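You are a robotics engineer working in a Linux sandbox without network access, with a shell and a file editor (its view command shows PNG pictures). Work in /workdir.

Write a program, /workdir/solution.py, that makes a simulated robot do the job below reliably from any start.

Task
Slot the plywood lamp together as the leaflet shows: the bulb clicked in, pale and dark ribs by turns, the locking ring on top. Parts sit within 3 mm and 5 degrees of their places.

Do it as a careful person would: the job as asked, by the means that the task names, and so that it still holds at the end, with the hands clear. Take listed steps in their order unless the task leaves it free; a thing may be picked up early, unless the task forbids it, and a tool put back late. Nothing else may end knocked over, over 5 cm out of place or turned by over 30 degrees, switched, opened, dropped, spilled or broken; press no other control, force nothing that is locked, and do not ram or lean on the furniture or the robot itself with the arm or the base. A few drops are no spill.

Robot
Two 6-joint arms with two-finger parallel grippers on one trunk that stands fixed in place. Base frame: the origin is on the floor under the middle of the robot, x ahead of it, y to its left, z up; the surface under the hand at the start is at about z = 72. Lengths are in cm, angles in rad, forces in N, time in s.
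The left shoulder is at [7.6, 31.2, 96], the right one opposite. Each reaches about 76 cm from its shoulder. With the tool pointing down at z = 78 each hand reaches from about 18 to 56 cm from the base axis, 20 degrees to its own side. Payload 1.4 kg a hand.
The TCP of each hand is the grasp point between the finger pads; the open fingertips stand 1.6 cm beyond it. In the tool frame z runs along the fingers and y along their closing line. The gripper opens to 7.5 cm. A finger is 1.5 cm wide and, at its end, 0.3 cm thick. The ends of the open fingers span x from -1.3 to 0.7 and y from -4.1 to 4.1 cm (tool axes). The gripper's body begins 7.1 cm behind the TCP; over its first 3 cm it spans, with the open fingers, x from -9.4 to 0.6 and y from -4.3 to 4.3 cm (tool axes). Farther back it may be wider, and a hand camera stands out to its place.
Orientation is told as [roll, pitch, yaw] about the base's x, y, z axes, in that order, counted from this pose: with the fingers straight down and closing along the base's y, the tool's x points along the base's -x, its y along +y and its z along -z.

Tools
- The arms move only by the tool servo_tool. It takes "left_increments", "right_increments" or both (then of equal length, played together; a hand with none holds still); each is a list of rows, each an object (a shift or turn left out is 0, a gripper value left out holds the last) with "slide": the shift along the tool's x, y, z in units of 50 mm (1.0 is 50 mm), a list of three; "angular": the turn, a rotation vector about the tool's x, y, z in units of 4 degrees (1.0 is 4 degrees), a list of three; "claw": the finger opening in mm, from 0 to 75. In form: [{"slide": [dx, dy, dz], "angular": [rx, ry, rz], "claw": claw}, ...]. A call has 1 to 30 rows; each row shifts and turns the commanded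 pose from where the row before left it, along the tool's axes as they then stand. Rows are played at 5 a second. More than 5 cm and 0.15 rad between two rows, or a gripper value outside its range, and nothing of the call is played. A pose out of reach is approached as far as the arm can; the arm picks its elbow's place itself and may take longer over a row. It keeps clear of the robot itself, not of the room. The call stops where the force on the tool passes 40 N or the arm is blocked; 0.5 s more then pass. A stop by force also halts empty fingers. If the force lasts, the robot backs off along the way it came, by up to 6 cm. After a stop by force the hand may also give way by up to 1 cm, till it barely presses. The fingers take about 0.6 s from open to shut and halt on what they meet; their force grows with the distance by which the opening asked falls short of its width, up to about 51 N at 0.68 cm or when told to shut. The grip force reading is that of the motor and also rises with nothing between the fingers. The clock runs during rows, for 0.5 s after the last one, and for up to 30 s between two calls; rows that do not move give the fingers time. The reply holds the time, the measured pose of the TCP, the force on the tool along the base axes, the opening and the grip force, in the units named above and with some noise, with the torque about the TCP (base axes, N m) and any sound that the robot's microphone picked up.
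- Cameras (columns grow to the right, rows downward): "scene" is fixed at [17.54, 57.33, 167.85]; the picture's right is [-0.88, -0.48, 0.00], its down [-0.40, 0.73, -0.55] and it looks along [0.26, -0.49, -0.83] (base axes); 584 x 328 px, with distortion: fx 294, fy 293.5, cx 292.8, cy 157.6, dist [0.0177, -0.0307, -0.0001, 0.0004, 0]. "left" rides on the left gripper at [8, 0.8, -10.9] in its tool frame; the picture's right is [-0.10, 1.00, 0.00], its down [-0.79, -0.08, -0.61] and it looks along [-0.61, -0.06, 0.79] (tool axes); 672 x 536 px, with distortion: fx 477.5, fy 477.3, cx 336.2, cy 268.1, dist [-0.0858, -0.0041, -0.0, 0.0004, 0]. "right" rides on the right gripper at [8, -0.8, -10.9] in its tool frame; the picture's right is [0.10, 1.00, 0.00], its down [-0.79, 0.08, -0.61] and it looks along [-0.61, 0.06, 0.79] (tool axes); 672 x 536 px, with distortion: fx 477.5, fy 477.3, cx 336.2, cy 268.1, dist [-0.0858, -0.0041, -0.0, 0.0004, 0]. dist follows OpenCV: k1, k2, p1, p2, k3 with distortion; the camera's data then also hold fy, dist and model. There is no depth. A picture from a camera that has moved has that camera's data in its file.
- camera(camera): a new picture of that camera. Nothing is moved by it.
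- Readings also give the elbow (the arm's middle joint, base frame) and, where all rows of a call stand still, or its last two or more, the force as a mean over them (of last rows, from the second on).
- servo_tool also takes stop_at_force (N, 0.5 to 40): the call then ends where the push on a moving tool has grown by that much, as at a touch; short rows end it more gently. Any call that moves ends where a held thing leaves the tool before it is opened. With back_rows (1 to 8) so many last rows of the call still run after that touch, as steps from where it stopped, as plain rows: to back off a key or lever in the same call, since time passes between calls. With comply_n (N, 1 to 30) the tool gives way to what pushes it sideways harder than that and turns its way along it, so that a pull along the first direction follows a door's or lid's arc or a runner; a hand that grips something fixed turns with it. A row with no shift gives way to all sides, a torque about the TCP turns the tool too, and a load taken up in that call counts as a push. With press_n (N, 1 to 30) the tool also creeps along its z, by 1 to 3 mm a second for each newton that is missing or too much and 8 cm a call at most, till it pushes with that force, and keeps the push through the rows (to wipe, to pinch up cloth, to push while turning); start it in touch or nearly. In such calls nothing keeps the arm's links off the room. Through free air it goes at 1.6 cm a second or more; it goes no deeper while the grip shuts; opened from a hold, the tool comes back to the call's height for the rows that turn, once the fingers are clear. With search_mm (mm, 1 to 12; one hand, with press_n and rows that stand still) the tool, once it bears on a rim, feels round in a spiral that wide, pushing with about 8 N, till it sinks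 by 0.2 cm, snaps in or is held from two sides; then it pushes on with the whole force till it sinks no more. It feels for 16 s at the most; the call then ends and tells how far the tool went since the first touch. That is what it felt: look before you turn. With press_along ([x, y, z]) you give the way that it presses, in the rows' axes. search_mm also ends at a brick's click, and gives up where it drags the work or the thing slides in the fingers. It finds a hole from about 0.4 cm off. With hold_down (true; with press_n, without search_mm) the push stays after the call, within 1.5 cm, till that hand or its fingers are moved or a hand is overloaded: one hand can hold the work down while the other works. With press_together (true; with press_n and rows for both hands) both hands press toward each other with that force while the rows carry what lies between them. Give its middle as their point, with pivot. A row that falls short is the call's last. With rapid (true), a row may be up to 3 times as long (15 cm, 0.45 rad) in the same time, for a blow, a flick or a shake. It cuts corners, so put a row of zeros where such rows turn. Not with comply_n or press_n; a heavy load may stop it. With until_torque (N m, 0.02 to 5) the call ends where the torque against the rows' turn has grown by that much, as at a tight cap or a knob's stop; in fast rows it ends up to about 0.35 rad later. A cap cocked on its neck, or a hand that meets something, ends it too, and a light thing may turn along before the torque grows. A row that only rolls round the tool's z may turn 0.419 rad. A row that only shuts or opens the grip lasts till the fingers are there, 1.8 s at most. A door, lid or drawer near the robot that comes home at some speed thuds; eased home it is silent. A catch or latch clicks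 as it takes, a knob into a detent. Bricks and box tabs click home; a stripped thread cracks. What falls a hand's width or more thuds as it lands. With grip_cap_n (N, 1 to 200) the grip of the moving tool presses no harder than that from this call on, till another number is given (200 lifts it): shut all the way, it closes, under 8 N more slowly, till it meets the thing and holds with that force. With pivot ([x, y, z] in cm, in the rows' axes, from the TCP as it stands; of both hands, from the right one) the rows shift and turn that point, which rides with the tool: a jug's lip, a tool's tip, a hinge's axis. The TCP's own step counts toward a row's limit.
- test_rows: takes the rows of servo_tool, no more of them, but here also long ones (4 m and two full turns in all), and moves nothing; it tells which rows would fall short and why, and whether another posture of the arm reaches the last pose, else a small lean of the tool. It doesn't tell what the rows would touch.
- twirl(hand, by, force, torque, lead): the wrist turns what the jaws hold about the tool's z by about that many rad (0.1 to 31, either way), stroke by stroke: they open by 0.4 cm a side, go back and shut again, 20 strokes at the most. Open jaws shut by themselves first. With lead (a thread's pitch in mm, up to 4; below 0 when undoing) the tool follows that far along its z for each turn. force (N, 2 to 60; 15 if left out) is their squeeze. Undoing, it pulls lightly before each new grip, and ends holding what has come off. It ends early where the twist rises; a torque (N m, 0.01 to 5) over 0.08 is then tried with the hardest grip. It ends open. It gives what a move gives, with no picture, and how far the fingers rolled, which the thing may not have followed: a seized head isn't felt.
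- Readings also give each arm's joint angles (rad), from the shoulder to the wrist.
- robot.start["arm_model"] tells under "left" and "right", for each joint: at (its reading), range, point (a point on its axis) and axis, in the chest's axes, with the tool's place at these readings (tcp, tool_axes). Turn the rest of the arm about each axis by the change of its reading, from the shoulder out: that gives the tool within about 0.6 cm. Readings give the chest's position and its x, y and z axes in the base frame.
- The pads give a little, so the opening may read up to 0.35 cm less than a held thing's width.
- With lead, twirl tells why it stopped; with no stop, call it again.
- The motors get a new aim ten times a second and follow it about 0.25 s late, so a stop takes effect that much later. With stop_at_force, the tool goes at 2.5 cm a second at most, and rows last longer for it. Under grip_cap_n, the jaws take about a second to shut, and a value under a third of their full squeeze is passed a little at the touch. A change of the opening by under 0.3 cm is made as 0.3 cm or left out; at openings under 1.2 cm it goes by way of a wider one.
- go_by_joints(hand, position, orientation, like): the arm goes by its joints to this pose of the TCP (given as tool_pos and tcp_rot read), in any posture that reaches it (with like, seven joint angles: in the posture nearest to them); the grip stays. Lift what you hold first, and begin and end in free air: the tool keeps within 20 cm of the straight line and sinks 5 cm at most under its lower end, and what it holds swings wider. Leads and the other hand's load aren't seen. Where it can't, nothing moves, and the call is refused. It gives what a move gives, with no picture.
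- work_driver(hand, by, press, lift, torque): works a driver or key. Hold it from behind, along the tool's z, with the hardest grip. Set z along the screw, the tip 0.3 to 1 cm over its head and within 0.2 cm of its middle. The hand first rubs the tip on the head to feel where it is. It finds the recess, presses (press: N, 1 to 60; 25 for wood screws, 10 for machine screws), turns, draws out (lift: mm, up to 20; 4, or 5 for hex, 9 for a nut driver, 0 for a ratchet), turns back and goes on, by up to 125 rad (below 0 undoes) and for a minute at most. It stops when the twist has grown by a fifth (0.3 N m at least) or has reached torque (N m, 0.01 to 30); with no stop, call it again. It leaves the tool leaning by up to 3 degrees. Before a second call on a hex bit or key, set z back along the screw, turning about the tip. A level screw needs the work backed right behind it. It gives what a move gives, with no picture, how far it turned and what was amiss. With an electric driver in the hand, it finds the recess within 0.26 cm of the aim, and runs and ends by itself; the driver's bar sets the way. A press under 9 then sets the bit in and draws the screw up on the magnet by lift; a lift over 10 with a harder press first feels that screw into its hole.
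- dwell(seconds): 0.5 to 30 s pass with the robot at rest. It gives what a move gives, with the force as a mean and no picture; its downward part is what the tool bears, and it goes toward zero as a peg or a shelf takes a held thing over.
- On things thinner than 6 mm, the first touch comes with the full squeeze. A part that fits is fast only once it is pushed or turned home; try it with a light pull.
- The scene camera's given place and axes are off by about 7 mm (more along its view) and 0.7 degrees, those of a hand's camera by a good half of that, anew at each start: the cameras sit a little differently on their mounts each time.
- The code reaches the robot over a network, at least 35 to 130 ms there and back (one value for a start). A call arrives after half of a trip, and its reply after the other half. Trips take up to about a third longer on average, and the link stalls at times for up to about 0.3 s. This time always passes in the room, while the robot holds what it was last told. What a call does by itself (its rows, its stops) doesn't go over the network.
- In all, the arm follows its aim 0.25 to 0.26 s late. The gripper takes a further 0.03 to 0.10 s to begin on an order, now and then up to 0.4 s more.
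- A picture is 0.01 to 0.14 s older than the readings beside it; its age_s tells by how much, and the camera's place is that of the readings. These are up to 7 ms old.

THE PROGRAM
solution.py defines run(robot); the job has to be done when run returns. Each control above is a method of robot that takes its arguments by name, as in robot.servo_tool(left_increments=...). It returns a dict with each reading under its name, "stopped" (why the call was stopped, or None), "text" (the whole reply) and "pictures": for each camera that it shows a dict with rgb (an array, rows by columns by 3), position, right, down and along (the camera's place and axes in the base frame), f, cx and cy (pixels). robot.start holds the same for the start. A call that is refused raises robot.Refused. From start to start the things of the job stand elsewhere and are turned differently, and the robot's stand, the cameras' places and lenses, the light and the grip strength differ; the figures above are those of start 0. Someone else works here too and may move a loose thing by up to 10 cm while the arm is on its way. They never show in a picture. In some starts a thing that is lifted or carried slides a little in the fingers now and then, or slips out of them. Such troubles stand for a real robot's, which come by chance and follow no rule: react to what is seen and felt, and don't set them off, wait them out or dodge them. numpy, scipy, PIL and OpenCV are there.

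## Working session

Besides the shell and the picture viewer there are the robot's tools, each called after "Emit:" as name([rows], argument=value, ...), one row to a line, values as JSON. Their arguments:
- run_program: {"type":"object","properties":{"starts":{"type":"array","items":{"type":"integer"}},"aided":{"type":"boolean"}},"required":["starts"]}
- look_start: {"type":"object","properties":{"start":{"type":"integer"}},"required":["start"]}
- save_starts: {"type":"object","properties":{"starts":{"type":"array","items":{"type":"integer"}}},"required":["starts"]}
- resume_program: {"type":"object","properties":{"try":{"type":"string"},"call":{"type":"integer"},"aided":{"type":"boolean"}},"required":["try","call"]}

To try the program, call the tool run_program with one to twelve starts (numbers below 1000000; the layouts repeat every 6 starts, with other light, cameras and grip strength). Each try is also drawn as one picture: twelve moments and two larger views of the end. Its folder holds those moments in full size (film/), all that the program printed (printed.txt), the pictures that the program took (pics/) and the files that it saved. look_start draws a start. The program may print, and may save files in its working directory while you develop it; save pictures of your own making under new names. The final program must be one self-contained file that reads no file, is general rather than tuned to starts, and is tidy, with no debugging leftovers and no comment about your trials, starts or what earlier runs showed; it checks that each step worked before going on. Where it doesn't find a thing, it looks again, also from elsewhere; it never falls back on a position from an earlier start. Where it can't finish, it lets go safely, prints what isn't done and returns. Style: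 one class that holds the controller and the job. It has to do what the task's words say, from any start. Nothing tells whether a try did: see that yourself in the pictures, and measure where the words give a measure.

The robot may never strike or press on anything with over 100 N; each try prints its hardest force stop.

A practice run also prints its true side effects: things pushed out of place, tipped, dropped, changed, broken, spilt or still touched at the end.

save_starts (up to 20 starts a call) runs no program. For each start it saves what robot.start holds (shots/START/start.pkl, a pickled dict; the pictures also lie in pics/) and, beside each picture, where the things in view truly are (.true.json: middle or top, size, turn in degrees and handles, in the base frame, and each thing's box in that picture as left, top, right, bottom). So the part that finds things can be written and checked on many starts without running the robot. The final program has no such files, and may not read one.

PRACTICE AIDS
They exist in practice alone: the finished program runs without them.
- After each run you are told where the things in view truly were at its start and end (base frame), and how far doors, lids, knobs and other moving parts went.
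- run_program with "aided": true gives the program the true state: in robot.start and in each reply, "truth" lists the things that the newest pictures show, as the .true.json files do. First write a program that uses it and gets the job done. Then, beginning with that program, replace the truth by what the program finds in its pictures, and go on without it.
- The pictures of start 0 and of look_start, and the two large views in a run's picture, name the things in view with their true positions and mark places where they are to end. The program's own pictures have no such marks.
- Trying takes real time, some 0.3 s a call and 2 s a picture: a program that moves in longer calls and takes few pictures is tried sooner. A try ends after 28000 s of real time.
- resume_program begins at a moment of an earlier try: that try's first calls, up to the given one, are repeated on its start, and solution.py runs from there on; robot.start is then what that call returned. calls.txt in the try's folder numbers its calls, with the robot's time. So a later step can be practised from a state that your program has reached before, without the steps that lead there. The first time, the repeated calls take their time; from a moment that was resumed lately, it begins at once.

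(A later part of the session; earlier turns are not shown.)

```bash
cd /workdir/dev; cat p5_job.py
```

```text
    # -------------------------------------------------------------- finding

    def shoulder_bearing(self, hand, pose):
        return bearing(pose[:3, 3] - self.chain[hand].points[0])

    @staticmethod
    def is_sure(kind, result, share=0.75):
        return result.share > share and result.hits >= kind.least

    def survey(self, kind, views):
        """Note the best find of a part in any of the views, anywhere within reach."""
        finds = []
        for view in views:
            result = self.locate(view, kind.outline, shift(45, 0, kind.level), kind.slack, 50, kind.yaws)
            if self.is_sure(kind, result) and 22 < result.pose[0, 3] < 72:
                finds.append(result)
                if result.share > 0.9:
                    break
        if finds:
            self.loose[kind.name] = max(finds, key=lambda result: result.hits * result.share).pose

    def look_at(self, hand, target, distance):
        """A view of a spot on the table from above all parts; None if the hand cannot get there."""
        yaw = self.shoulder_bearing(hand, pose_of(target))
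        for tilt in (25, 35) if target[0] > 48 else (8, 20):
            goal = self.viewpoint(hand, target, yaw, tilt, distance)
            if self.reaches(hand, self.route(hand, goal)):
                self.go(hand, goal, 7.5)
                return self.look(hand)
        return None

    def sweep(self, kind):
        """Look over the whole table for a part."""
        for hand in HANDS[::-1]:
            self.park(OTHER[hand])
            for x, y in ((33, 15), (37, 32), (56, 25), (58, 6), (44, 14), (32, 0)):
                view = self.look_at(hand, np.array([x, y * SIDE[hand], TABLE]), 36)
                self.survey(kind, [view] if view else [])
                if kind.name in self.loose:
                    return
        raise Trouble(f"the {kind.name} is not to be found")

    def find(self, hand, kind):
        """Look for a part where it was last seen, then all round there; returns the view that shows it, or None."""
        last = upright(self.loose.pop(kind.name), kind.level)
        across = heading(self.shoulder_bearing(hand, last) + 90)
        for aside, distance in ((0, 28), (0, 38), (9, 36), (-9, 36)):
            view = self.look_at(hand, np.r_[last[:2, 3], (TABLE + kind.level) / 2] + aside * across, distance)
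            result = view and self.locate(view, kind.outline, last, kind.slack, 14, kind.yaws)
            if view and self.is_sure(kind, result):
                self.loose[kind.name] = result.pose
                return view
        return None

    def find_rack(self, hand):
        """Find the rack on a hand's side and how pale its ribs are."""
        side = SIDE[hand]
        for yaw in (0, 22, -22):
            self.go(hand, tool_at((33, 29 * side, CLEAR + 4), yaw * side, 22), 7.5)
            view = self.look(hand)
            result = self.locate(view, rack_outline, shift(60, 28 * side, RIB.level) @ spin(180), RIB.slack, 25, range(-39, 40, 3))
            if result.share > 0.65 and result.hits > 80:
                faces = np.vstack([carry(result.pose @ rack_place(k), np.linspace((7.3, 0, 1), (8.5, 0, 9), 9)) for k in range(6)])
                board = carry(result.pose, np.linspace((9.9, -10, 0), (9.9, 10, 0), 20))
                face, wood = (np.percentile(shades(view, BRIGHT, points), 70) for points in (faces, board))
                self.racks[hand] = SimpleNamespace(pose=result.pose, ribs=list(range(6))[::-side], paleness=face / wood)
                return
        raise Trouble(f"no rack is to be found on the {hand}")

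    def locate_rack(self, indices, view, guess, radius, yaws=(0,)):
        """Fit a rack to a view, each of its ribs upright or leaning in its slot."""
        ribs = {k: rack_place(k) for k in indices}
        outline = partial(rack_outline, ribs=ribs)
        pose = self.locate(view, outline, guess, RIB.slack, radius, yaws).pose
        for k in ribs:
            fits = [fit([view], rib_outline, pose @ ribs[k] @ spin(lean, EX), (0.03, 0.05, 0.03, 0.7, 0.1, 0.1), (5, 3, 2))
                    for lean in (0, 2.4, -2.4)]
            ribs[k] = inverse(pose) @ max(fits, key=lambda result: result.hits).pose
        return self.locate(view, outline, pose, RIB.slack)

    def obstacles(self, but=None):
        """Points of the racks, their ribs and the loose parts."""
        points = [carry(pose, np.vstack(KINDS[name].solids)) for name, pose in self.loose.items() if name != but]
        for rack in self.racks.values():
            points += [carry(rack.pose, np.linspace((x, -RACK_END, 0), (x, RACK_END, 0), 9)) for x in (RACK_BACK, RACK_FRONT)]
            points += [carry(rack.pose @ rack_place(k), np.vstack(RIB_SOLIDS)) for k in rack.ribs]
        return np.vstack(points)

    def lamp_points(self):
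        pieces = [cylinder(*piece) for piece in [(FOOT_RADIUS, -FOOT_HEIGHT, 0)] + self.core]
        return carry(self.foot, np.vstack(pieces + [carry(spin(30 * k), np.vstack(RIB_SOLIDS)) for k in self.slots]))

    def see_foot(self, view, solids=(), radius=1.2):
        """The foot's pose as this view shows it."""
        view = covered(view, solids)
        for radius, yaws in ((radius, (0,) if radius < 2 else (-6, 0, 6)), (12, range(-12, 13, 6))):
            result = self.locate(view, lambda eye: lamp_outline(eye, self.slots, self.core), self.foot,
                                 (1, 1, 1, 1, 1, 2), radius, yaws)
            if result.share > 0.48 and result.hits > 45:
                self.foot = upright(result.pose, TABLE + FOOT_HEIGHT)
                return result.pose
        raise Trouble("the lamp's foot is not to be seen")

    def post_watch(self, hand, yaw=55, height=8):
        """Send a hand to where it sees the whole lamp and, from the side, the other hand's work."""
        goal = self.viewpoint(hand, self.foot[:3, 3] + height * EZ, -yaw * SIDE[hand], 25, 37, 28)
        if np.linalg.norm(gap(self.aim(hand), goal) * [1, 1, 1, 30, 30, 30]) > 1.5:
            self.go(hand, goal, 7.5)

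    def visible(self, outline_of, inside, slots=None):
        """An outline without what the lamp hides of a part that has the pose `inside` in the foot's frame."""
        def outline(eye):
            points = outline_of(eye)
            return points[in_sight(carry(inside, points[:, :3]), carry(inside, eye), self.slots if slots is None else slots, self.core)]
        return outline

    def measure(self, hand, kind, held):
        """The foot's pose and the held part's pose in the tool's frame, from one or both hands' cameras."""
        def merit(result):
            moved = gap(tool, result.pose @ inverse(held))
            return result.score - 22 * min(np.linalg.norm(moved[:3]), 0.6) - 57 * np.linalg.norm(moved[3:])

        tool, foot, views = self.tool(hand), self.foot, [self.look(hand)] if kind.own_view else []
        for post in kind.posts:
            self.post_watch(OTHER[hand], *post)
            views.append(self.look(OTHER[hand]))
        self.watched = views[-1]
        solids = [carry(shift(z=-slide) @ tool @ held, solid) for solid in kind.solids for slide in (0, 0.6)]
        for view in views:
            seen = self.see_foot(view, solids)
            foot = seen if view.hand == hand else foot
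            view.pose = foot @ inverse(seen) @ view.pose
        held = flat_on_pads(held) if kind is RIB else held
        outline = self.visible(kind.held_outline, inverse(foot) @ tool @ held)
        for pitches, slides in (((0, 4, -4), (0, 0.5, 1, -0.4)), (range(-12, 13, 3), np.arange(-1, 3, 0.5))):
            guesses = [shift(z=-slide) @ tool @ spin(pitch, EY) @ held for pitch in pitches for slide in slides]
            results = [fit(views, outline, guess, kind.held_slack, (10, 6, 4, 3, 2)) for guess in guesses]
            best = max(results, key=merit)
            if best.share > 0.52:
                break
        if best.share < 0.35 or not self.holds(hand, kind):
            raise Trouble(f"the {kind.name} is not in the fingers as it was")
        return foot, inverse(tool) @ best.pose

    def inspect(self, hand, kind, seat):
        """How a part lies off its seat in the lamp, as a pose in the seat's frame."""
        outline = self.visible(lambda eye: any_edge(kind.outline(eye)), seat)
        for post in (kind.posts[-1], (70, 10), (35, 12)):
            self.post_watch(hand, *post)
            view = self.look(hand)
            place = self.see_foot(view) @ seat
            for height in (0, 0.7, 1.4):
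                result = self.locate(view, outline, place @ shift(z=height), (0.5, 0.5, 0.5, 2, 2, kind.slack[5]))
                if self.is_sure(kind, result, 0.6):
                    return inverse(place) @ result.pose
        raise Trouble(f"the {kind.name} is not in its place")

    # -------------------------------------------------------------- picking

    def choose_grip(self, hand, kind, pose, view):
        """The tool's pose in a round part's frame that is easy to reach and keeps clear of other things."""
        points = np.vstack([self.obstacles(kind.name), self.lamp_points()])
        if kind is RING:  # the bars of its stand show as wood beside its rim
            beside = carry(pose, np.vstack([arc(radius, -RING_THICKNESS, np.arange(0, 360, 3), 1)[:, :3] for radius in (5.8, 9.2)]))
            warmth = shades(view, WARM, beside)
            points = np.vstack([points, beside[warmth > np.percentile(warmth, 30) + 25]])
        mirror = np.diag([1, SIDE[hand], 1, 1])
        natural = self.shoulder_bearing(hand, pose) - bearing(pose[:2, 0])
        choices = []
        for aside in range(-70, 71, 7):
            grip = spin(natural + aside) @ mirror @ kind.grip @ mirror
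            poses = [pose @ grip @ shift(z=-5), pose @ grip]
            room = min(clearance([carry(tool, solid) for solid in hand_solids(kind.opening)], points) for tool in poses)
            choices.append((min(room, 2.5) + 4 * min(self.margin(hand, poses[1]), 0.25) - abs(aside) / 100, grip, poses))
        for _, grip, poses in sorted(choices, key=lambda choice: -choice[0]):
            if self.reaches(hand, self.route(hand, poses[0]) + poses[1:]):
                return grip
        raise Trouble(f"the {kind.name} is out of reach")

    def grasp(self, hand, kind, see, pose, grip):
        """Close in on a thing, looking on the way, and grip; returns its pose in the tool's frame or None."""
        self.go(hand, pose @ grip @ shift(z=-5), kind.opening)
        for stages in ((-3.7, -2.5, -1, 0), (0, 0)):
            result = see(self.look(hand), pose, 1.0)
            if not self.is_sure(kind, result, 0.55):
                break
            pose = result.pose
            self.approach(hand, [pose @ grip @ shift(z=back) for back in stages], 1.0)
        else:
            self.grip(hand, 0)
            if self.holds(hand, kind):
                self.load = SimpleNamespace(hand=hand, kind=kind, trail=[self.tool(hand)])
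                return inverse(self.tool(hand)) @ pose
            self.grip(hand, kind.opening)
        self.follow(hand, [pose @ grip @ shift(z=-5)], 1.5)
        return None

    def holds(self, hand, kind):
        return abs(self.opening(hand) - kind.width) < min(0.45, 0.55 * kind.width)

    def pick(self, kind):
        """Grasp a loose part with the hand on its side; returns that hand and the part's pose in the tool's frame."""
        def see(view, guess, radius):
            return self.locate(view, kind.outline, guess, kind.slack, radius)

        for _ in range(4):
            if kind.name not in self.loose:
                self.sweep(kind)
            hand = "left" if self.loose[kind.name][1, 3] > 3 else "right"
            self.park(OTHER[hand])
            view = self.find(hand, kind)
            if view:
                pose = self.loose[kind.name]
                held = self.grasp(hand, kind, see, pose, self.choose_grip(hand, kind, pose, view))
                if held is not None:
                    return hand, held
        raise Trouble(f"the {kind.name} cannot be grasped")

    def convey(self, hand, path, step=2.0):
        """Carry the held part along a path, and remember the way back."""
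        self.follow(hand, path, step)
        self.load.trail += path

    def release(self):
        hand, kind, self.load = self.load.hand, self.load.kind, None
        self.grip(hand, 3.4 if kind is BULB else kind.opening)  # beside the bulb the fingers stand in the foot's recess
        self.follow(hand, [self.tool(hand) @ shift(z=-5)], 1.0)

    def let_go(self):
        """Free the hand: a part that is not fitted goes back along its way and is set down where it was picked."""
        if self.load is None:
            return
        hand, kind, trail = self.load.hand, self.load.kind, self.load.trail
        if trail and self.holds(hand, kind):
            self.move(hand, [raised(self.tool(hand), trail[-1][2, 3])] + trail[:0:-1], 1.5, rest=1)
            self.move(hand, trail[:1], 0.3, 1.5, rest=1, stop_at_force=8)
        self.release()

    # -------------------------------------------------------------- fitting

    def seek(self, hand, kind, place, goal):
        """Set the held part down over its `place` and rub it about; True once it has begun to sink in."""
        tip, touch = carry(place, kind.tip) + kind.depth * EZ, shift(z=kind.depth) @ goal

        def sunk():
            return (tip - carry(self.tool(hand) @ inverse(touch), tip))[2]

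        def bearing_on(sway):
            sway = place[:3, :3] @ sway
            spot = pose_of(0.15 * sway - (0.15 + max(sunk(), 0)) * EZ) @ touch
            return self.pushing(hand, spot, tip, 1.2 * sway - kind.push * EZ)

        self.creep(hand, [shift(z=-0.15) @ touch, bearing_on(0 * EZ)], 0.25)
        for stroke in kind.strokes:
            if sunk() > 0.5:
                break
            self.creep(hand, [bearing_on(sway) for sway in stroke], 0.3)
        return sunk() > 0.5

    def press(self, hand, tip, goal, forces):
        """Push down at `tip`, harder and harder until something clicks, then relax; True if it clicked."""
        clicked = False
        for force in forces:
            height = (carry(self.tool(hand) @ inverse(goal), tip) - tip)[2]
            self.creep(hand, [self.pushing(hand, shift(z=max(height - 0.4, 0)) @ goal, tip, -force * EZ)], 0.6, 2.0)
            clicked = "snap" in self.reply["text"]
            if clicked:
                break
        self.creep(hand, [self.tool(hand)], 1.0, 3.0)
        return clicked

    def is_home(self, hand, kind, foot, held, seat):
        """Whether a part that does not click has sunk all the way."""
        if kind is not TUBE:  # both ends of a seated tube are hidden
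            foot, held = self.measure(hand, kind, held)
        height = carry(inverse(foot @ seat) @ self.tool(hand) @ held, kind.tip)[2] - kind.tip[2]
        return height < (0.5 if kind is TUBE else 0.3)

    def insert(self, hand, kind, foot, held, seat):
        """Sink the part that has just been measured over its seat into it; returns its pose in the tool's frame."""
< truncated lines 282-315 >
...or height in heights], 0.8)
        held = self.insert(hand, kind, *self.measure(hand, kind, held), seat)
        del self.loose[kind.name]
        if kind is BULB:
            self.slide_foot(hand, held)
        self.release()
        self.park(hand)
        if np.linalg.norm(self.inspect(OTHER[hand], kind, seat)[:3, 3]) > 0.7:
            raise Trouble(f"the {kind.name} is not in its place")
        self.fitted.append(kind.name)

    # -------------------------------------------------------------- ribs

    def rib_hands(self):
        return sorted(HANDS, key=lambda hand: -self.racks[hand].paleness)

    def work_place(self, hand):
        """Where the lamp is to stand while a hand takes the next rib from its rack and fits it."""
        rack = self.racks[hand]
        rib = rack.pose @ rack_place(rack.ribs[0])
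        solids, things = hand_solids(RIB.opening), self.obstacles()
        lane = np.vstack([carry(rib @ shift(out, 0, RIB.hover) @ RIB.grip, np.vstack(solids)) for out in (0, 3, 6.3)])
        lane = lane[lane[:, 2] < CLEAR + 2, :2]
        swung = spin(SIDE[hand] * (WORK_BEARING - 65)) @ RIB.grip

        def merit(place):
            room = min(np.hypot(*(things - place)[:, :2].T).min() - 10.3,
                       np.hypot(*(lane - place[:2]).T).min() - (10.3 if self.slots else WHEEL_RADIUS),
                       clearance([carry(pose_of(place) @ swung, solid) for solid in solids], things))
            return min(room, 2.5) - 0.05 * abs(place[1] - self.first_foot[1, 3])

        return max((np.array([WORK_X, y, TABLE + FOOT_HEIGHT]) for y in np.arange(-15, 15, 0.5)), key=merit)

    def slide_foot(self, hand, held):
        """Slide the foot to its work place by the clicked bulb, and press that home again."""
        start = self.tool(hand)
        goal = pose_of(self.work_place(self.rib_hands()[0]) - self.foot[:3, 3]) @ start
        if np.linalg.norm((goal - start)[:2, 3]) < 1.2:
            return
        for force in (4.5, 6, 7, 8, 9):
            travel = np.r_[(goal - self.tool(hand))[:2, 3], 0]
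            if np.linalg.norm(travel) > 0.8:
                point, push = carry(self.tool(hand) @ held, FOOT_HEIGHT * EZ), force * heading(bearing(travel)) - EZ
                self.creep(hand, [self.pushing(hand, pose, point, push) for pose in (pose_of(-travel) @ goal, goal)], 0.5)
        self.press(hand, carry(self.tool(hand) @ held, BULB.tip), self.tool(hand), (15, 26))
        self.foot = shift(*(self.tool(hand) - start)[:2, 3]) @ self.foot

    def free_slots(self, hand):
        """The empty slots that are for this hand's ribs."""
        odd = hand != self.rib_hands()[0]
        return [k for k in range(12) if k not in self.slots and (not self.slots or (k - self.slots[0]) % 2 == odd)]

    def slot_bearing(self, hand, slot):
        """Bearing of a slot from the lamp's axis, counted toward the hand's side."""
        return SIDE[hand] * bearing((self.foot @ spin(30 * slot))[:2, 0]) % 360

    def take_rib(self, hand):
        """Grasp the next rib in the rack; returns its pose in the tool's frame."""
        rack = self.racks[hand]
        place, see = rack_place(rack.ribs[0]), partial(self.locate_rack, rack.ribs)
        for radius, distance in ((5, 28), (12, 36), (12, 42), (12, 32)):
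            rib = upright(rack.pose @ place, RIB.level)
            self.go(hand, self.viewpoint(hand, carry(rib, [8, 0, 4]), bearing(-rib[:2, 0]), 28, distance), 7.5)
            result = see(self.look(hand), upright(rack.pose, RIB.level), radius, (0,) if radius < 6 else range(-24, 25, 4))
            if self.is_sure(RIB, result, 0.64):
                rack.pose = result.pose
                held = self.grasp(hand, RIB, see, rack.pose, place @ RIB.grip)
                if held is not None:
                    return held @ place
        raise Trouble("a rib cannot be taken from its rack")

    def draw_rib(self, hand, held):
        """Lift the grasped rib out of its slot; if the light rack hangs on, set that down and wiggle the rib out."""
        rack, start = self.racks[hand], self.tool(hand)
        place, tab = rack_place(rack.ribs[0]), start @ held @ pose_of(RIB.tip)
        outline = partial(rack_outline, ribs={k: rack_place(k) for k in rack.ribs[1:]})
        for lean, wiggle in ((0, 0), (2, 1), (3.5, 2)):
            leant = spin(lean * np.sign(place[1, 3]), EX)  # so that the rack's far end stays on the table
            strokes = [shift(z=0.3 * k) @ leant @ spin(wiggle * (-1) ** k) for k in range(7)] + [shift(z=2.2)]
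            self.creep(hand, [tab @ stroke @ inverse(tab) @ start for stroke in strokes], 0.4)
            view = covered(self.look(hand), [carry(self.tool(hand) @ held, solid) for solid in RIB.solids])
            hanging = [self.tool(hand) @ held @ spin(sag, EX) @ inverse(place) for sag in range(-8, 9, 2)]
            best = max((fit([view], outline, guess, (0.3, 0.3, 0.4, 2, 2, 2)) for guess in [rack.pose] + hanging),
                       key=lambda result: result.score)
            if best.share < 0.6 or (best.pose @ place - rack.pose @ place)[2, 3] < 1.0:
                return
            self.creep(hand, [start], 0.4)
        raise Trouble("a rib sticks in its rack")

    def bring_rib(self, hand, held, seat):
        """Carry a rib from over its rack round the lamp until it hovers just outside its slot."""
        side = SIDE[hand]
        lifted = upright(self.tool(hand) @ held, self.foot[2, 3] + RIB.hover + 1)
        first = inverse(self.foot @ seat) @ lifted @ shift(6.3)
        edge = carry(first, [5.2, 0, 0])
        knots = np.linspace((np.hypot(*edge[:2]), bearing(edge), bearing(first[:2, 0]), 1), (11.5, -30 * side, -20 * side, 1), 4)
        knots = [*knots, (10.2, -12 * side, -8 * side, 0.7), (7.8, 10 * side, 0, 0), (7.7, 2 * side, 0, 0)]
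        path = [self.foot @ seat @ pose_of(radius * heading(angle) + (RIB.hover + height) * EZ) @ spin(yaw) @ shift(-5.2)
                for radius, angle, yaw, height in knots]
        self.convey(hand, [rib @ inverse(held) for rib in [lifted] + path])

    def see_wheel(self, view, foot, seat):
        """The wheel's pose in a rib's seat, x toward that rib's notch; None if it does not show."""
        level = seat @ shift(z=WHEEL.seat)
        wheel = fit([view], self.visible(wheel_outline, level), foot @ level, (0.3, 0.3, 0.2, 1, 1, 3), (14, 8, 5, 3, 2))
        return inverse(foot @ seat) @ wheel.pose if self.is_sure(WHEEL, wheel, 0.6) else None

    def see_notch(self, foot, seat):
        wheel = self.see_wheel(self.watched, foot, seat)
        return None if wheel is None else carry(wheel, [5.9, 0, 0])

    def enter_notch(self, hand, held, upright_seat):
        """Move a hovering rib inward into the wheel's notch; returns a fresh measure and its seat, leant toward it.

        The rib always comes from the same side, so that the play in the arm's first joint stays taken up."""
        side, seat = SIDE[hand], upright_seat
        for aside in (0, 0, 0, -0.2, 0.2, -0.2, 0.2, 0):
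            foot, held = self.measure(hand, RIB, held)
            notch = self.see_notch(foot, upright_seat)
            if notch is not None:
                lean = (np.clip(notch[1], -0.5, 0.5) + side * aside) / notch[2]
                seat = upright_seat @ spin(-np.degrees(lean), EX) @ shift(0.06)
            out, across = carry(inverse(foot @ seat) @ self.tool(hand) @ held, [6.9, 0, 0])[:2] - [6.9, 0]
            if -0.2 < side * across < 0.9 and out < 3.5:
                stages = ((2.1, 0, 2.9), (1.6, 0, 2.7), (0.8, 0, 2.55), (0.1, 0, 2.4))
                self.approach(hand, [foot @ seat @ shift(*stage) @ inverse(held) for stage in stages])
                foot, held = self.measure(hand, RIB, held)
                notch = self.see_notch(foot, upright_seat)
                if notch is not None and notch[0] > 5.5:
                    return foot, held, seat
            stages = ((2.6, 0, 3), (2.6, 1.4 * side, 3), (2.5, 0.3 * side, 3))
            self.follow(hand, [foot @ seat @ shift(*stage) @ inverse(held) for stage in stages], 0.8)
        raise Trouble("a rib does not go into the wheel's notch")

    def next_stand(self, hand, slot):
        """The foot's pose for the next rib, or after the last one as near to its first pose as the hand can turn it."""
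        side, now = SIDE[hand], self.slot_bearing(hand, slot)
        for worker in self.rib_hands():
            if self.racks[worker].ribs:
                turns = [wrap(SIDE[worker] * (WORK_BEARING - self.slot_bearing(worker, k))) for k in self.free_slots(worker)]
                turn_by = min(turns, key=lambda by: abs(now + side * by - (WORK_BEARING - 35)))
                return pose_of(self.work_place(worker)) @ spin(bearing(self.foot[:2, 0]) + turn_by)
        back = side * wrap(bearing(self.first_foot[:2, 0]) - bearing(self.foot[:2, 0]))
        turn_by = side * (np.clip(now + back, WORK_BEARING - 60, WORK_BEARING - 14) - now)
        return pose_of(self.first_foot[:3, 3]) @ spin(bearing(self.foot[:2, 0]) + turn_by)

    def swing(self, hand, held, target):
        """Turn and slide the lamp to a new stand by the rib that the hand has just fitted."""
        for _ in range(3):
            centre, tool = self.foot[:3, 3], self.tool(hand)
            travel, turn_by = target[:3, 3] - centre, wrap(bearing(target[:2, 0]) - bearing(self.foot[:2, 0]))
            if np.linalg.norm(travel) < 1.3 and abs(turn_by) < 4.5:
                return
            shares = np.linspace(0, 1, int(abs(turn_by) / 8) + 3)[1:]
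            motions = [pose_of(centre + share * travel - 0.15 * EZ) @ spin(share * turn_by) @ pose_of(-centre) for share in shares]
            twisted = pose_of(tool[:3, 3]) @ spin(np.clip(turn_by, -5.5, 5.5)) @ pose_of(axes=tool[:3, :3])  # the grip yields
            self.creep(hand, [motion @ twisted for motion in motions] + [motions[-1] @ tool], 0.9, 3.0)
            self.press(hand, carry(self.tool(hand) @ held, RIB.tip), self.tool(hand), (3,))
            self.foot = target
            self.see_foot(self.look(hand), [carry(self.tool(hand) @ held, solid) for solid in RIB.solids], 2.5)

    def untwist(self, hand, seat):
        """Lean the held rib until the wheel, which every swing twists, stands true over the foot."""
        self.post_watch(OTHER[hand])
        for _ in range(6):
            view = self.look(OTHER[hand])
            wheel = self.see_wheel(view, self.see_foot(view), seat)
            if wheel is None or abs(bearing(wheel[:2, 0])) < 1.3:
                return
            place = self.foot @ seat
            self.follow(hand, [place @ spin(0.45 * bearing(wheel[:2, 0]), EX) @ inverse(place) @ self.aim(hand)], 0.2, 0.6)

    def fit_rib(self, shade):
        """Fit the next pale (0) or dark (1) rib, and turn the lamp for the one after it."""
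        hand = self.rib_hands()[shade]
        self.post_watch(OTHER[hand])
        slot = min(self.free_slots(hand), key=lambda k: abs(self.slot_bearing(hand, k) - (WORK_BEARING - 11)))
        held = self.take_rib(hand)
        self.draw_rib(hand, held)
        self.bring_rib(hand, held, spin(30 * slot))
        held = self.insert(hand, RIB, *self.enter_notch(hand, held, spin(30 * slot)))
        self.slots.append(slot)
        self.racks[hand].ribs.pop(0)
        self.swing(hand, held, self.next_stand(hand, slot))
        self.untwist(hand, spin(30 * slot))
        self.release()

    # -------------------------------------------------------------- the ring

    def lay_ring(self):
        """Pinch the ring by its rim and let it go round the ribs' tips, the fingers between two of them."""
        hand, held = self.pick(RING)
        pinch = carry(inverse(held), [0, 0, 0.5])
        seat = self.bring(hand, RING, held, shift(z=RING.seat) @ spin(15 - bearing(pinch)))
        for heights in ((4.4, 3.6, 2.8), (2.2, 1.6, 1.0, 0.4)):
            foot, held = self.measure(hand, RING, held)
            self.approach(hand, [shift(z=height) @ foot @ seat @ inverse(held) for height in heights])
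        del self.loose[RING.name]
        self.load = None
        self.grip(hand, RING.width + 0.7)
        self.follow(hand, [shift(z=5) @ self.tool(hand)], 0.7)
        self.seat_ring(hand)
        self.fitted.append(RING.name)

    def seat_ring(self, hand):
        """Check that the ring lies on the ribs' shoulders, and press it down with shut fingers where it stands proud."""
        seat, rim = shift(z=RING.seat), arc((RING_INNER + RING_OUTER) / 2, 0, np.arange(15, 360, 30), 1)[:, :3]
        for force, limit in ((3, 0.25), (5, 0.28), (8, 0.3), (12, 0.35), (12, 0.4)):
            self.park(hand)
            spots = carry(self.inspect(OTHER[hand], RING, seat), rim)
            if spots[:, 2].max() < limit:
                return
            spot = carry(self.foot @ seat, spots[spots[:, 2].argmax()])
            goal = tool_at(spot, self.shoulder_bearing(hand, self.foot) + 20 * SIDE[hand], 30) @ shift(-0.6, 0, -1.62)
            self.go(hand, shift(z=3) @ goal, 0)
            self.approach(hand, [shift(z=height) @ goal for height in (1.5, 0.6, 0)])
            self.press(hand, spot, goal, (force / 2, force))
        raise Trouble("the ring does not go down")

    # -------------------------------------------------------------- the job

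    def prepare(self):
        views = self.calibrate()
        for hand in HANDS:
            self.find_rack(hand)
        for kind in KINDS.values():
            self.survey(kind, views)
            if kind.name not in self.loose:
                self.sweep(kind)

    def steps_left(self):
        """The leaflet's steps that are not done yet, each with its name."""
        steps = [] if len(self.racks) == 2 else [("finding the parts", self.prepare)]
        steps += [(kind.name, partial(self.fit_core, kind)) for kind in (BULB, TUBE, WHEEL) if kind.name not in self.fitted]
        steps += [(f"rib {k + 1}", partial(self.fit_rib, k // 6)) for k in range(len(self.slots), 12)]
        return steps + [(RING.name, self.lay_ring)] * (RING.name not in self.fitted)

    def build(self):
        """Do the steps in order, each again after a trouble, and leave the hands empty and clear."""
        troubles = 0
        while self.steps_left() and troubles < 5:
            name, step = self.steps_left()[0]
            try:
                step()
            except (Trouble, self.robot.Refused) as trouble:
                print(f"{name}: {trouble}")
                troubles += 1
                with suppress(Trouble, self.robot.Refused):
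                    self.let_go()
        for hand in sorted(HANDS, key=lambda hand: -self.tool(hand)[2, 3]):
            with suppress(Trouble, self.robot.Refused):
                self.park(hand)
        left = ", ".join(name for name, _ in self.steps_left())
        print(f"Not done: {left}." if left else "The lamp is built.")


def run(robot):
    LampBuilder(robot).build()
```

```bash
cd /workdir/dev; sed -n 278,320p p5_job.py; cat dbg.py
```

```text
        return height < (0.5 if kind is TUBE else 0.3)

    def insert(self, hand, kind, foot, held, seat):
        """Sink the part that has just been measured over its seat into it; returns its pose in the tool's frame."""
        for offset in ((0, 0), (0, 0.1), (0, -0.1), (0.12, 0), (-0.12, 0), (0.1, 0.2), (0.1, -0.2), (0.25, 0), (0, 0)):
            place = foot @ seat @ shift(*offset)
            goal = place @ inverse(held)
            self.approach(hand, [shift(z=kind.depth + height) @ goal for height in (0.75, 0.5, 0.25)])
            if self.seek(hand, kind, place, goal):
                clicked = self.press(hand, carry(place, kind.tip), goal, kind.home)
                if clicked if kind is BULB else self.is_home(hand, kind, foot, held, seat):
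                    self.load.trail = []
                    return held
            self.creep(hand, [self.tool(hand), shift(z=kind.depth + 1.2) @ goal])
            foot, held = self.measure(hand, kind, held)
        raise Trouble(f"the {kind.name} does not go into its place")

    def bring(self, hand, kind, held, seat):
        """Carry a round part over its seat; returns the seat, turned by slots to suit the arm."""
        def hover(seat):
            return shift(z=kind.hover) @ self.foot @ seat @ inverse(held)

        def merit(seat):
            aside = wrap(bearing(-hover(seat)[:2, 0]) - self.shoulder_bearing(hand, self.foot))
            return min(self.margin(hand, hover(seat)), 0.2) - abs(aside) / 500

        seat = max((seat @ spin(30 * k) for k in range(12)), key=merit)
        lifted = self.above(hand, self.aim(hand), hover(seat)[2, 3])
        self.convey(hand, [shift(z=2) @ self.aim(hand), lifted, hover(seat)])
        return seat

    def fit_core(self, kind):
        """Fit the bulb, the tube or the wheel."""
        hand, held = self.pick(kind)
        seat = self.bring(hand, kind, held, shift(z=kind.seat))
        foot, held = self.measure(hand, kind, held)
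        heights = np.linspace(kind.hover - 0.4, kind.depth + 1.4, 3)
        self.approach(hand, [shift(z=height) @ foot @ seat @ inverse(held) for height in heights], 0.8)
        held = self.insert(hand, kind, *self.measure(hand, kind, held), seat)
        del self.loose[kind.name]
        if kind is BULB:
            self.slide_foot(hand, held)
        self.release()
import pickle, builtins, time, sys
import numpy as np, cv2
import lamp
from lamp import *
np.set_printoptions(precision=2,suppress=True,linewidth=220)
_f=[None]
def log(*a):
    if _f[0] is None: _f[0]=open('log.txt','w')
    builtins.print(*a,file=_f[0],flush=True)
def g6(a,b):
    v=gap(a,b); return np.r_[v[:3],np.degrees(v[3:])]
def w6(a,b):
    v=(gap(a,b).reshape(2,3)@a[:3,:3].T).ravel(); return np.r_[v[:3],np.degrees(v[3:])]
def xyz(p): return np.r_[p[:3,3],bearing(p[:2,0]),np.degrees(np.arccos(min(1,abs(p[2,2]))))]
FITS=[]; _fit=lamp.fit
def _spyfit(*a,**k):
    r=_fit(*a,**k); FITS.append(r); del FITS[:-100]; return r
lamp.fit=_spyfit
class Spy:
    "counts calls like calls.txt and keeps the last picture"
    def __init__(s,r): s.r=r; s.start=r.start; s.Refused=r.Refused; s.n=0; s.truth=r.start.get('truth'); s.pic=None
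    def __getattr__(s,name):
        def f(**k):
            s.n+=1; out=getattr(s.r,name)(**k); s.truth=out.get('truth',s.truth)
            if name=='camera': s.pic=out['pictures'][k['camera']]
            return out
        return f
STATE=('chain','faults','command','told_mount','mount','foot')
class Dbg(LampBuilder):
    verbose=False
    def __init__(s,robot,state=None):
        robot=Spy(robot); s.tag=''
        if state is None: super().__init__(robot)
        else:
            s.__dict__.update(pickle.load(open('/workdir/runs/'+state+'.state','rb'))); s.robot=robot; robot.n=s.calls
    def mark(s,name):
        s.calls=s.robot.n
        d={k:v for k,v in s.__dict__.items() if k not in('robot','watched')}
        pickle.dump(d,open(name+'.state','wb')); log('MARK',name,'call',s.calls)
    def note(s,hand,what=''):
        ex=[l for l in s.reply['text'].split('\n') if not l.startswith(('t:','left_','right_','chest')) and 'joints allow' not in l and not l.startswith(('stops so far','stopped in'))]
        log(' ',s.robot.n,what,hand[0],'at',s.tool(hand)[:3,3],'lag',w6(s.aim(hand),s.tool(hand)),'F',s.reply[hand+'_force'],'w',s.opening(hand),(s.reply['stopped'] or '')[:90],ex or '')
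    def move(s,hand,path,*a,**k):
        n=s.robot.n; ok=super().move(hand,path,*a,**k)
        if n==s.robot.n: log('  UNREACHABLE',hand,xyz(path[-1]))
        elif s.verbose or not ok or 'sound' in s.reply['text'] or 'heard' in s.reply['text']: s.note(hand)
        return ok
    def grip(s,hand,*a,**k):
        w=super().grip(hand,*a,**k)
        if s.verbose: s.note(hand,'grip')
        return w
    def look(s,hand,name=None):
        v=super().look(hand); v.n=s.robot.n
        p=dict(s.robot.pic); p.update(other=v.other,slots=list(s.slots),core=list(s.core),foot=s.foot,pose=v.pose,tool=v.tool,hand=hand,opening=v.opening,joints=v.joints,truth=s.robot.truth,mount=s.mount[hand])
        pickle.dump(p,open((name or 'v%04d'%s.robot.n)+'.pkl','wb'))
        return v
    def jlag(s,hand,what=''):
        "joint lag (deg) and joint torque from the force reading"
        p,pts,ax=forward(s.chain[hand],s.joints(hand)); J=np.c_[np.cross(ax,p[:3,3]-pts),ax].T
        lag=np.linalg.solve(J,(gap(s.told(hand),s.command[hand]).reshape(2,3)@s.told(hand)[:3,:3].T).ravel())
        tau=J.T@np.r_[np.array(s.reply[hand+'_force'])/100,s.reply[hand+'_wrist_torque']]
        log('   J',what,np.degrees(lag),tau); return lag,tau
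    def locate(s,view,o,guess,slack,radius=0.0,yaws=(0,)):
        r=super().locate(view,o,guess,slack,radius,yaws)
        if s.verbose or r.share<.66: log('   locate',getattr(o,'__name__',''),getattr(view,'n',''),'r',radius,w6(guess,r.pose),r.hits,round(r.share,2))
        return r
    def measure(s,hand,kind,held,*a,**k):
        foot,new=super().measure(hand,kind,held,*a,**k); pose=s.tool(hand)@new; r=min(FITS[-72:],key=lambda r: np.abs(r.pose-pose).max()); p=inverse(foot)@pose; p=spin(-30*round(bearing(p[:2,0])/30))@p
        log('   measure',kind.name,s.robot.n,g6(held,new),r.hits,round(r.share,2),'in foot',g6(pose_of(kind.tip),p@pose_of(kind.tip)),s.truth_near(kind,pose)); return foot,new
    def truth_near(s,kind,pose):
        rs=[x for x in s.robot.truth or [] if kind.name in x['name']]
        if not rs: return ''
        x=min(rs,key=lambda x: np.linalg.norm(np.array(x['centre'])-carry(pose,[7.75,0,7.95]))); return 'TRUE',x['centre'],x['yaw'],x['tilt']
    def seek(s,hand,kind,place,goal):
        s.at=(place,goal,kind); s.where(hand,'before'); ok=super().seek(hand,kind,place,goal); s.at=None; log('   seek',kind.name,ok); return ok
    at=None
    def where(s,hand,what=''):
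        place,goal,kind=s.at; t=place@pose_of(kind.tip); log('    >',s.robot.n,what,g6(t,s.tool(hand)@inverse(goal)@t),s.reply[hand+'_force'])
    def creep(s,hand,*a,**k):
        super().creep(hand,*a,**k)
        if s.at: s.where(hand)
    def press(s,hand,tip,goal,forces):
        s.at=(pose_of(tip),goal,BULB); ok=super().press(hand,tip,goal,forces); s.at=None; return ok
    def steps_left(s):
        def wrap_(name,step):
            def f():
                log('=====',name,time.process_time())
                try: step()
                except Exception as e: log('TROUBLE',s.robot.n,e); s.at=None; raise
                finally: log('  foot',xyz(s.foot)[:4])
                s.mark(name.replace(' ',''))
            return f
        return [(n,wrap_(n,f)) for n,f in super().steps_left()]
    def prepare(s):
        super().prepare(); log({k:xyz(p)[:3] for k,p in s.loose.items()},[(xyz(r.pose)[:4],round(r.paleness,2)) for r in s.racks.values()])
    def locate_rack(s,rack,view,*a):
        r=super().locate_rack(rack,view,*a); log('   rack',view.n,xyz(r.pose),r.hits,round(r.share,2)); return r
    def draw_rib(s,hand,held):
        n=s.robot.n; rack=s.racks[hand]; pl=rack_place(rack.ribs[0])
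        try: super().draw_rib(hand,held)
        finally:
            r=max(FITS[-10:],key=lambda r:r.score); log('  draw',s.robot.n,s.robot.n-n,'calls',g6(rack.pose@pl,r.pose@pl),r.hits,round(r.share,2),'STUCK'*(s.robot.n-n>2))
    def sweep(s,kind):
        log('  SWEEP',kind.name); super().sweep(kind)
    def grasp(s,hand,kind,o,pose,grip):
        held=super().grasp(hand,kind,o,pose,grip)
        log('  grasp',kind.name,s.robot.n,'yaw',round(bearing(-s.tool(hand)[:2,0])),None if held is None else g6(grip,inverse(held)),s.opening(hand)); return held
    def see_wheel(s,view,foot,seat):
        out=super().see_wheel(view,foot,seat); w,p=FITS[-1],foot@seat; log('   wheel',view.n,g6(p,w.pose),w.hits,round(w.share,2),'' if out is not None else 'NONE'); return out
    def slide_foot(s,hand,held):
        v=s.verbose; s.verbose=True; log('  slide to',s.work_place(s.rib_hands()[0])); super().slide_foot(hand,held); s.verbose=v
    def swing(s,hand,held,target):
        n=s.robot.n; a=xyz(s.foot); super().swing(hand,held,target); log('  swing',s.robot.n-n,'calls from',a[:4],'target',xyz(target)[:4],'got',xyz(s.foot)[:4])
    def inspect(s,hand,kind,*a,**k):
        e=super().inspect(hand,kind,*a,**k); log('  inspect',kind.name,s.robot.n,None if e is None else g6(np.eye(4),e)); return e
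    def reaches(s,hand,path):
        ok=super().reaches(hand,path)
        if not ok: log('  not reachable',hand,xyz(path[-1]))
        return ok
    def true(s,name,k=0): return [x for x in s.robot.truth if x['name']==name][k]
def loadview(run,n):
    import glob
    p=pickle.load(open(sorted(glob.glob('/workdir/runs/'+run+'*'))[-1]+'/'+(n if isinstance(n,str) else 'v%04d'%n)+'.pkl','rb'))
    v=view_of(p); v.pose=p['pose']; v.tool=p['tool']; v.truth=p['truth']; v.opening=p['opening']; v.hand=p['hand']; v.joints=p['joints']
    v.free[GRIPPER_ROW:]=0; v.other=p.get('other',[]); v.slots=p.get('slots'); v.core=p.get('core'); v.foot=p.get('foot')
    return covered(v,v.other+[carry(v.tool,s) for s in finger_solids(v.opening)],5)
def overlay(v,items,sc=1,crop=None,mask=True):
    im=v.rgb.astype(np.uint8)[...,::-1].copy()
    if mask: im[(cv2.dilate(v.free,np.ones((3,3)))>0)&(v.free==0)]=(255,128,0)
    im=cv2.resize(im,None,fx=sc,fy=sc,interpolation=cv2.INTER_CUBIC)
    for outline_of,pose in items:
        o=outline_of((inverse(pose)@v.pose)[:3,3]); uv,n=draw(v,o,inverse(v.pose)@pose)
        for (a,b),k in zip(uv,o[:,9]):
            if abs(a)<2000 and abs(b)<2000: cv2.circle(im,(int(((a+.5)*sc-.5)*16),int(((b+.5)*sc-.5)*16)),16,[(0,255,0),(255,0,255),(0,0,255),(0,200,255)][int(k)],-1,cv2.LINE_AA,4)
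    if crop is not None: x,y,w,h=[int(c*sc) for c in crop]; im=im[max(y,0):max(y,0)+h,max(x,0):max(x,0)+w]
    return cv2.rotate(im,cv2.ROTATE_180)
def sheet(ims,cols,name='a'):
    H=max(i.shape[0] for i in ims); W=max(i.shape[1] for i in ims)
    ims=[cv2.copyMakeBorder(i,0,H-i.shape[0],0,W-i.shape[1],0) for i in ims]
    while len(ims)%cols: ims.append(ims[0]*0)
    cv2.imwrite('/workdir/v/%s.png'%name,np.vstack([np.hstack(ims[i:i+cols]) for i in range(0,len(ims),cols)]))
def replaced(run,state='cal'):
    "views of a run, placed with the calibration of a saved state"
    import glob
    d=sorted(glob.glob('/workdir/runs/'+run+'*'))[-1]
    c=LampBuilder.__new__(LampBuilder); c.__dict__.update(pickle.load(open(d+'/'+state+'.state','rb')))
    out=[]
    for f in sorted(glob.glob(d+'/v*.pkl')):
        n=int(f[-8:-4])
        if n<c.calls: v=c.place_view(loadview(run,n)); v.n=n; out.append(v)
    return c,out
def hitmap(v,o,pose,sc=1.5,crop=None,im=None):
    if im is None:
        im=v.rgb.astype(np.uint8)[...,::-1].copy(); im=np.clip(255*(im/255.)**0.7,0,255).astype(np.uint8)
        im[(cv2.dilate(v.free,np.ones((3,3)))>0)&(v.free==0)]=(255,128,0)
        im=cv2.resize(im,None,fx=sc,fy=sc,interpolation=cv2.INTER_CUBIC)
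    rel=inverse(v.pose)@pose; ol=o(inverse(rel)[:3,3]); uv,n=draw(v,ol,rel); seen=is_free(v,uv)
    m=find_edges(v,ol,rel,2); u2=pixels(v,carry(rel,m.points)); hit=u2[np.abs(((m.target-u2)*m.normal).sum(1))<1]
    for p,c in [(p,(0,0,255)) for p in uv[seen]]+[(p,(0,255,0)) for p in hit]:
        cv2.circle(im,(int(((p[0]+.5)*sc-.5)*16),int(((p[1]+.5)*sc-.5)*16)),22,c,-1,cv2.LINE_AA,4)
    return im
def cut(im,crop,sc=1.5):
    x,y,w,h=[int(c*sc) for c in crop]; return cv2.rotate(im[y:y+h,x:x+w],cv2.ROTATE_180)
```

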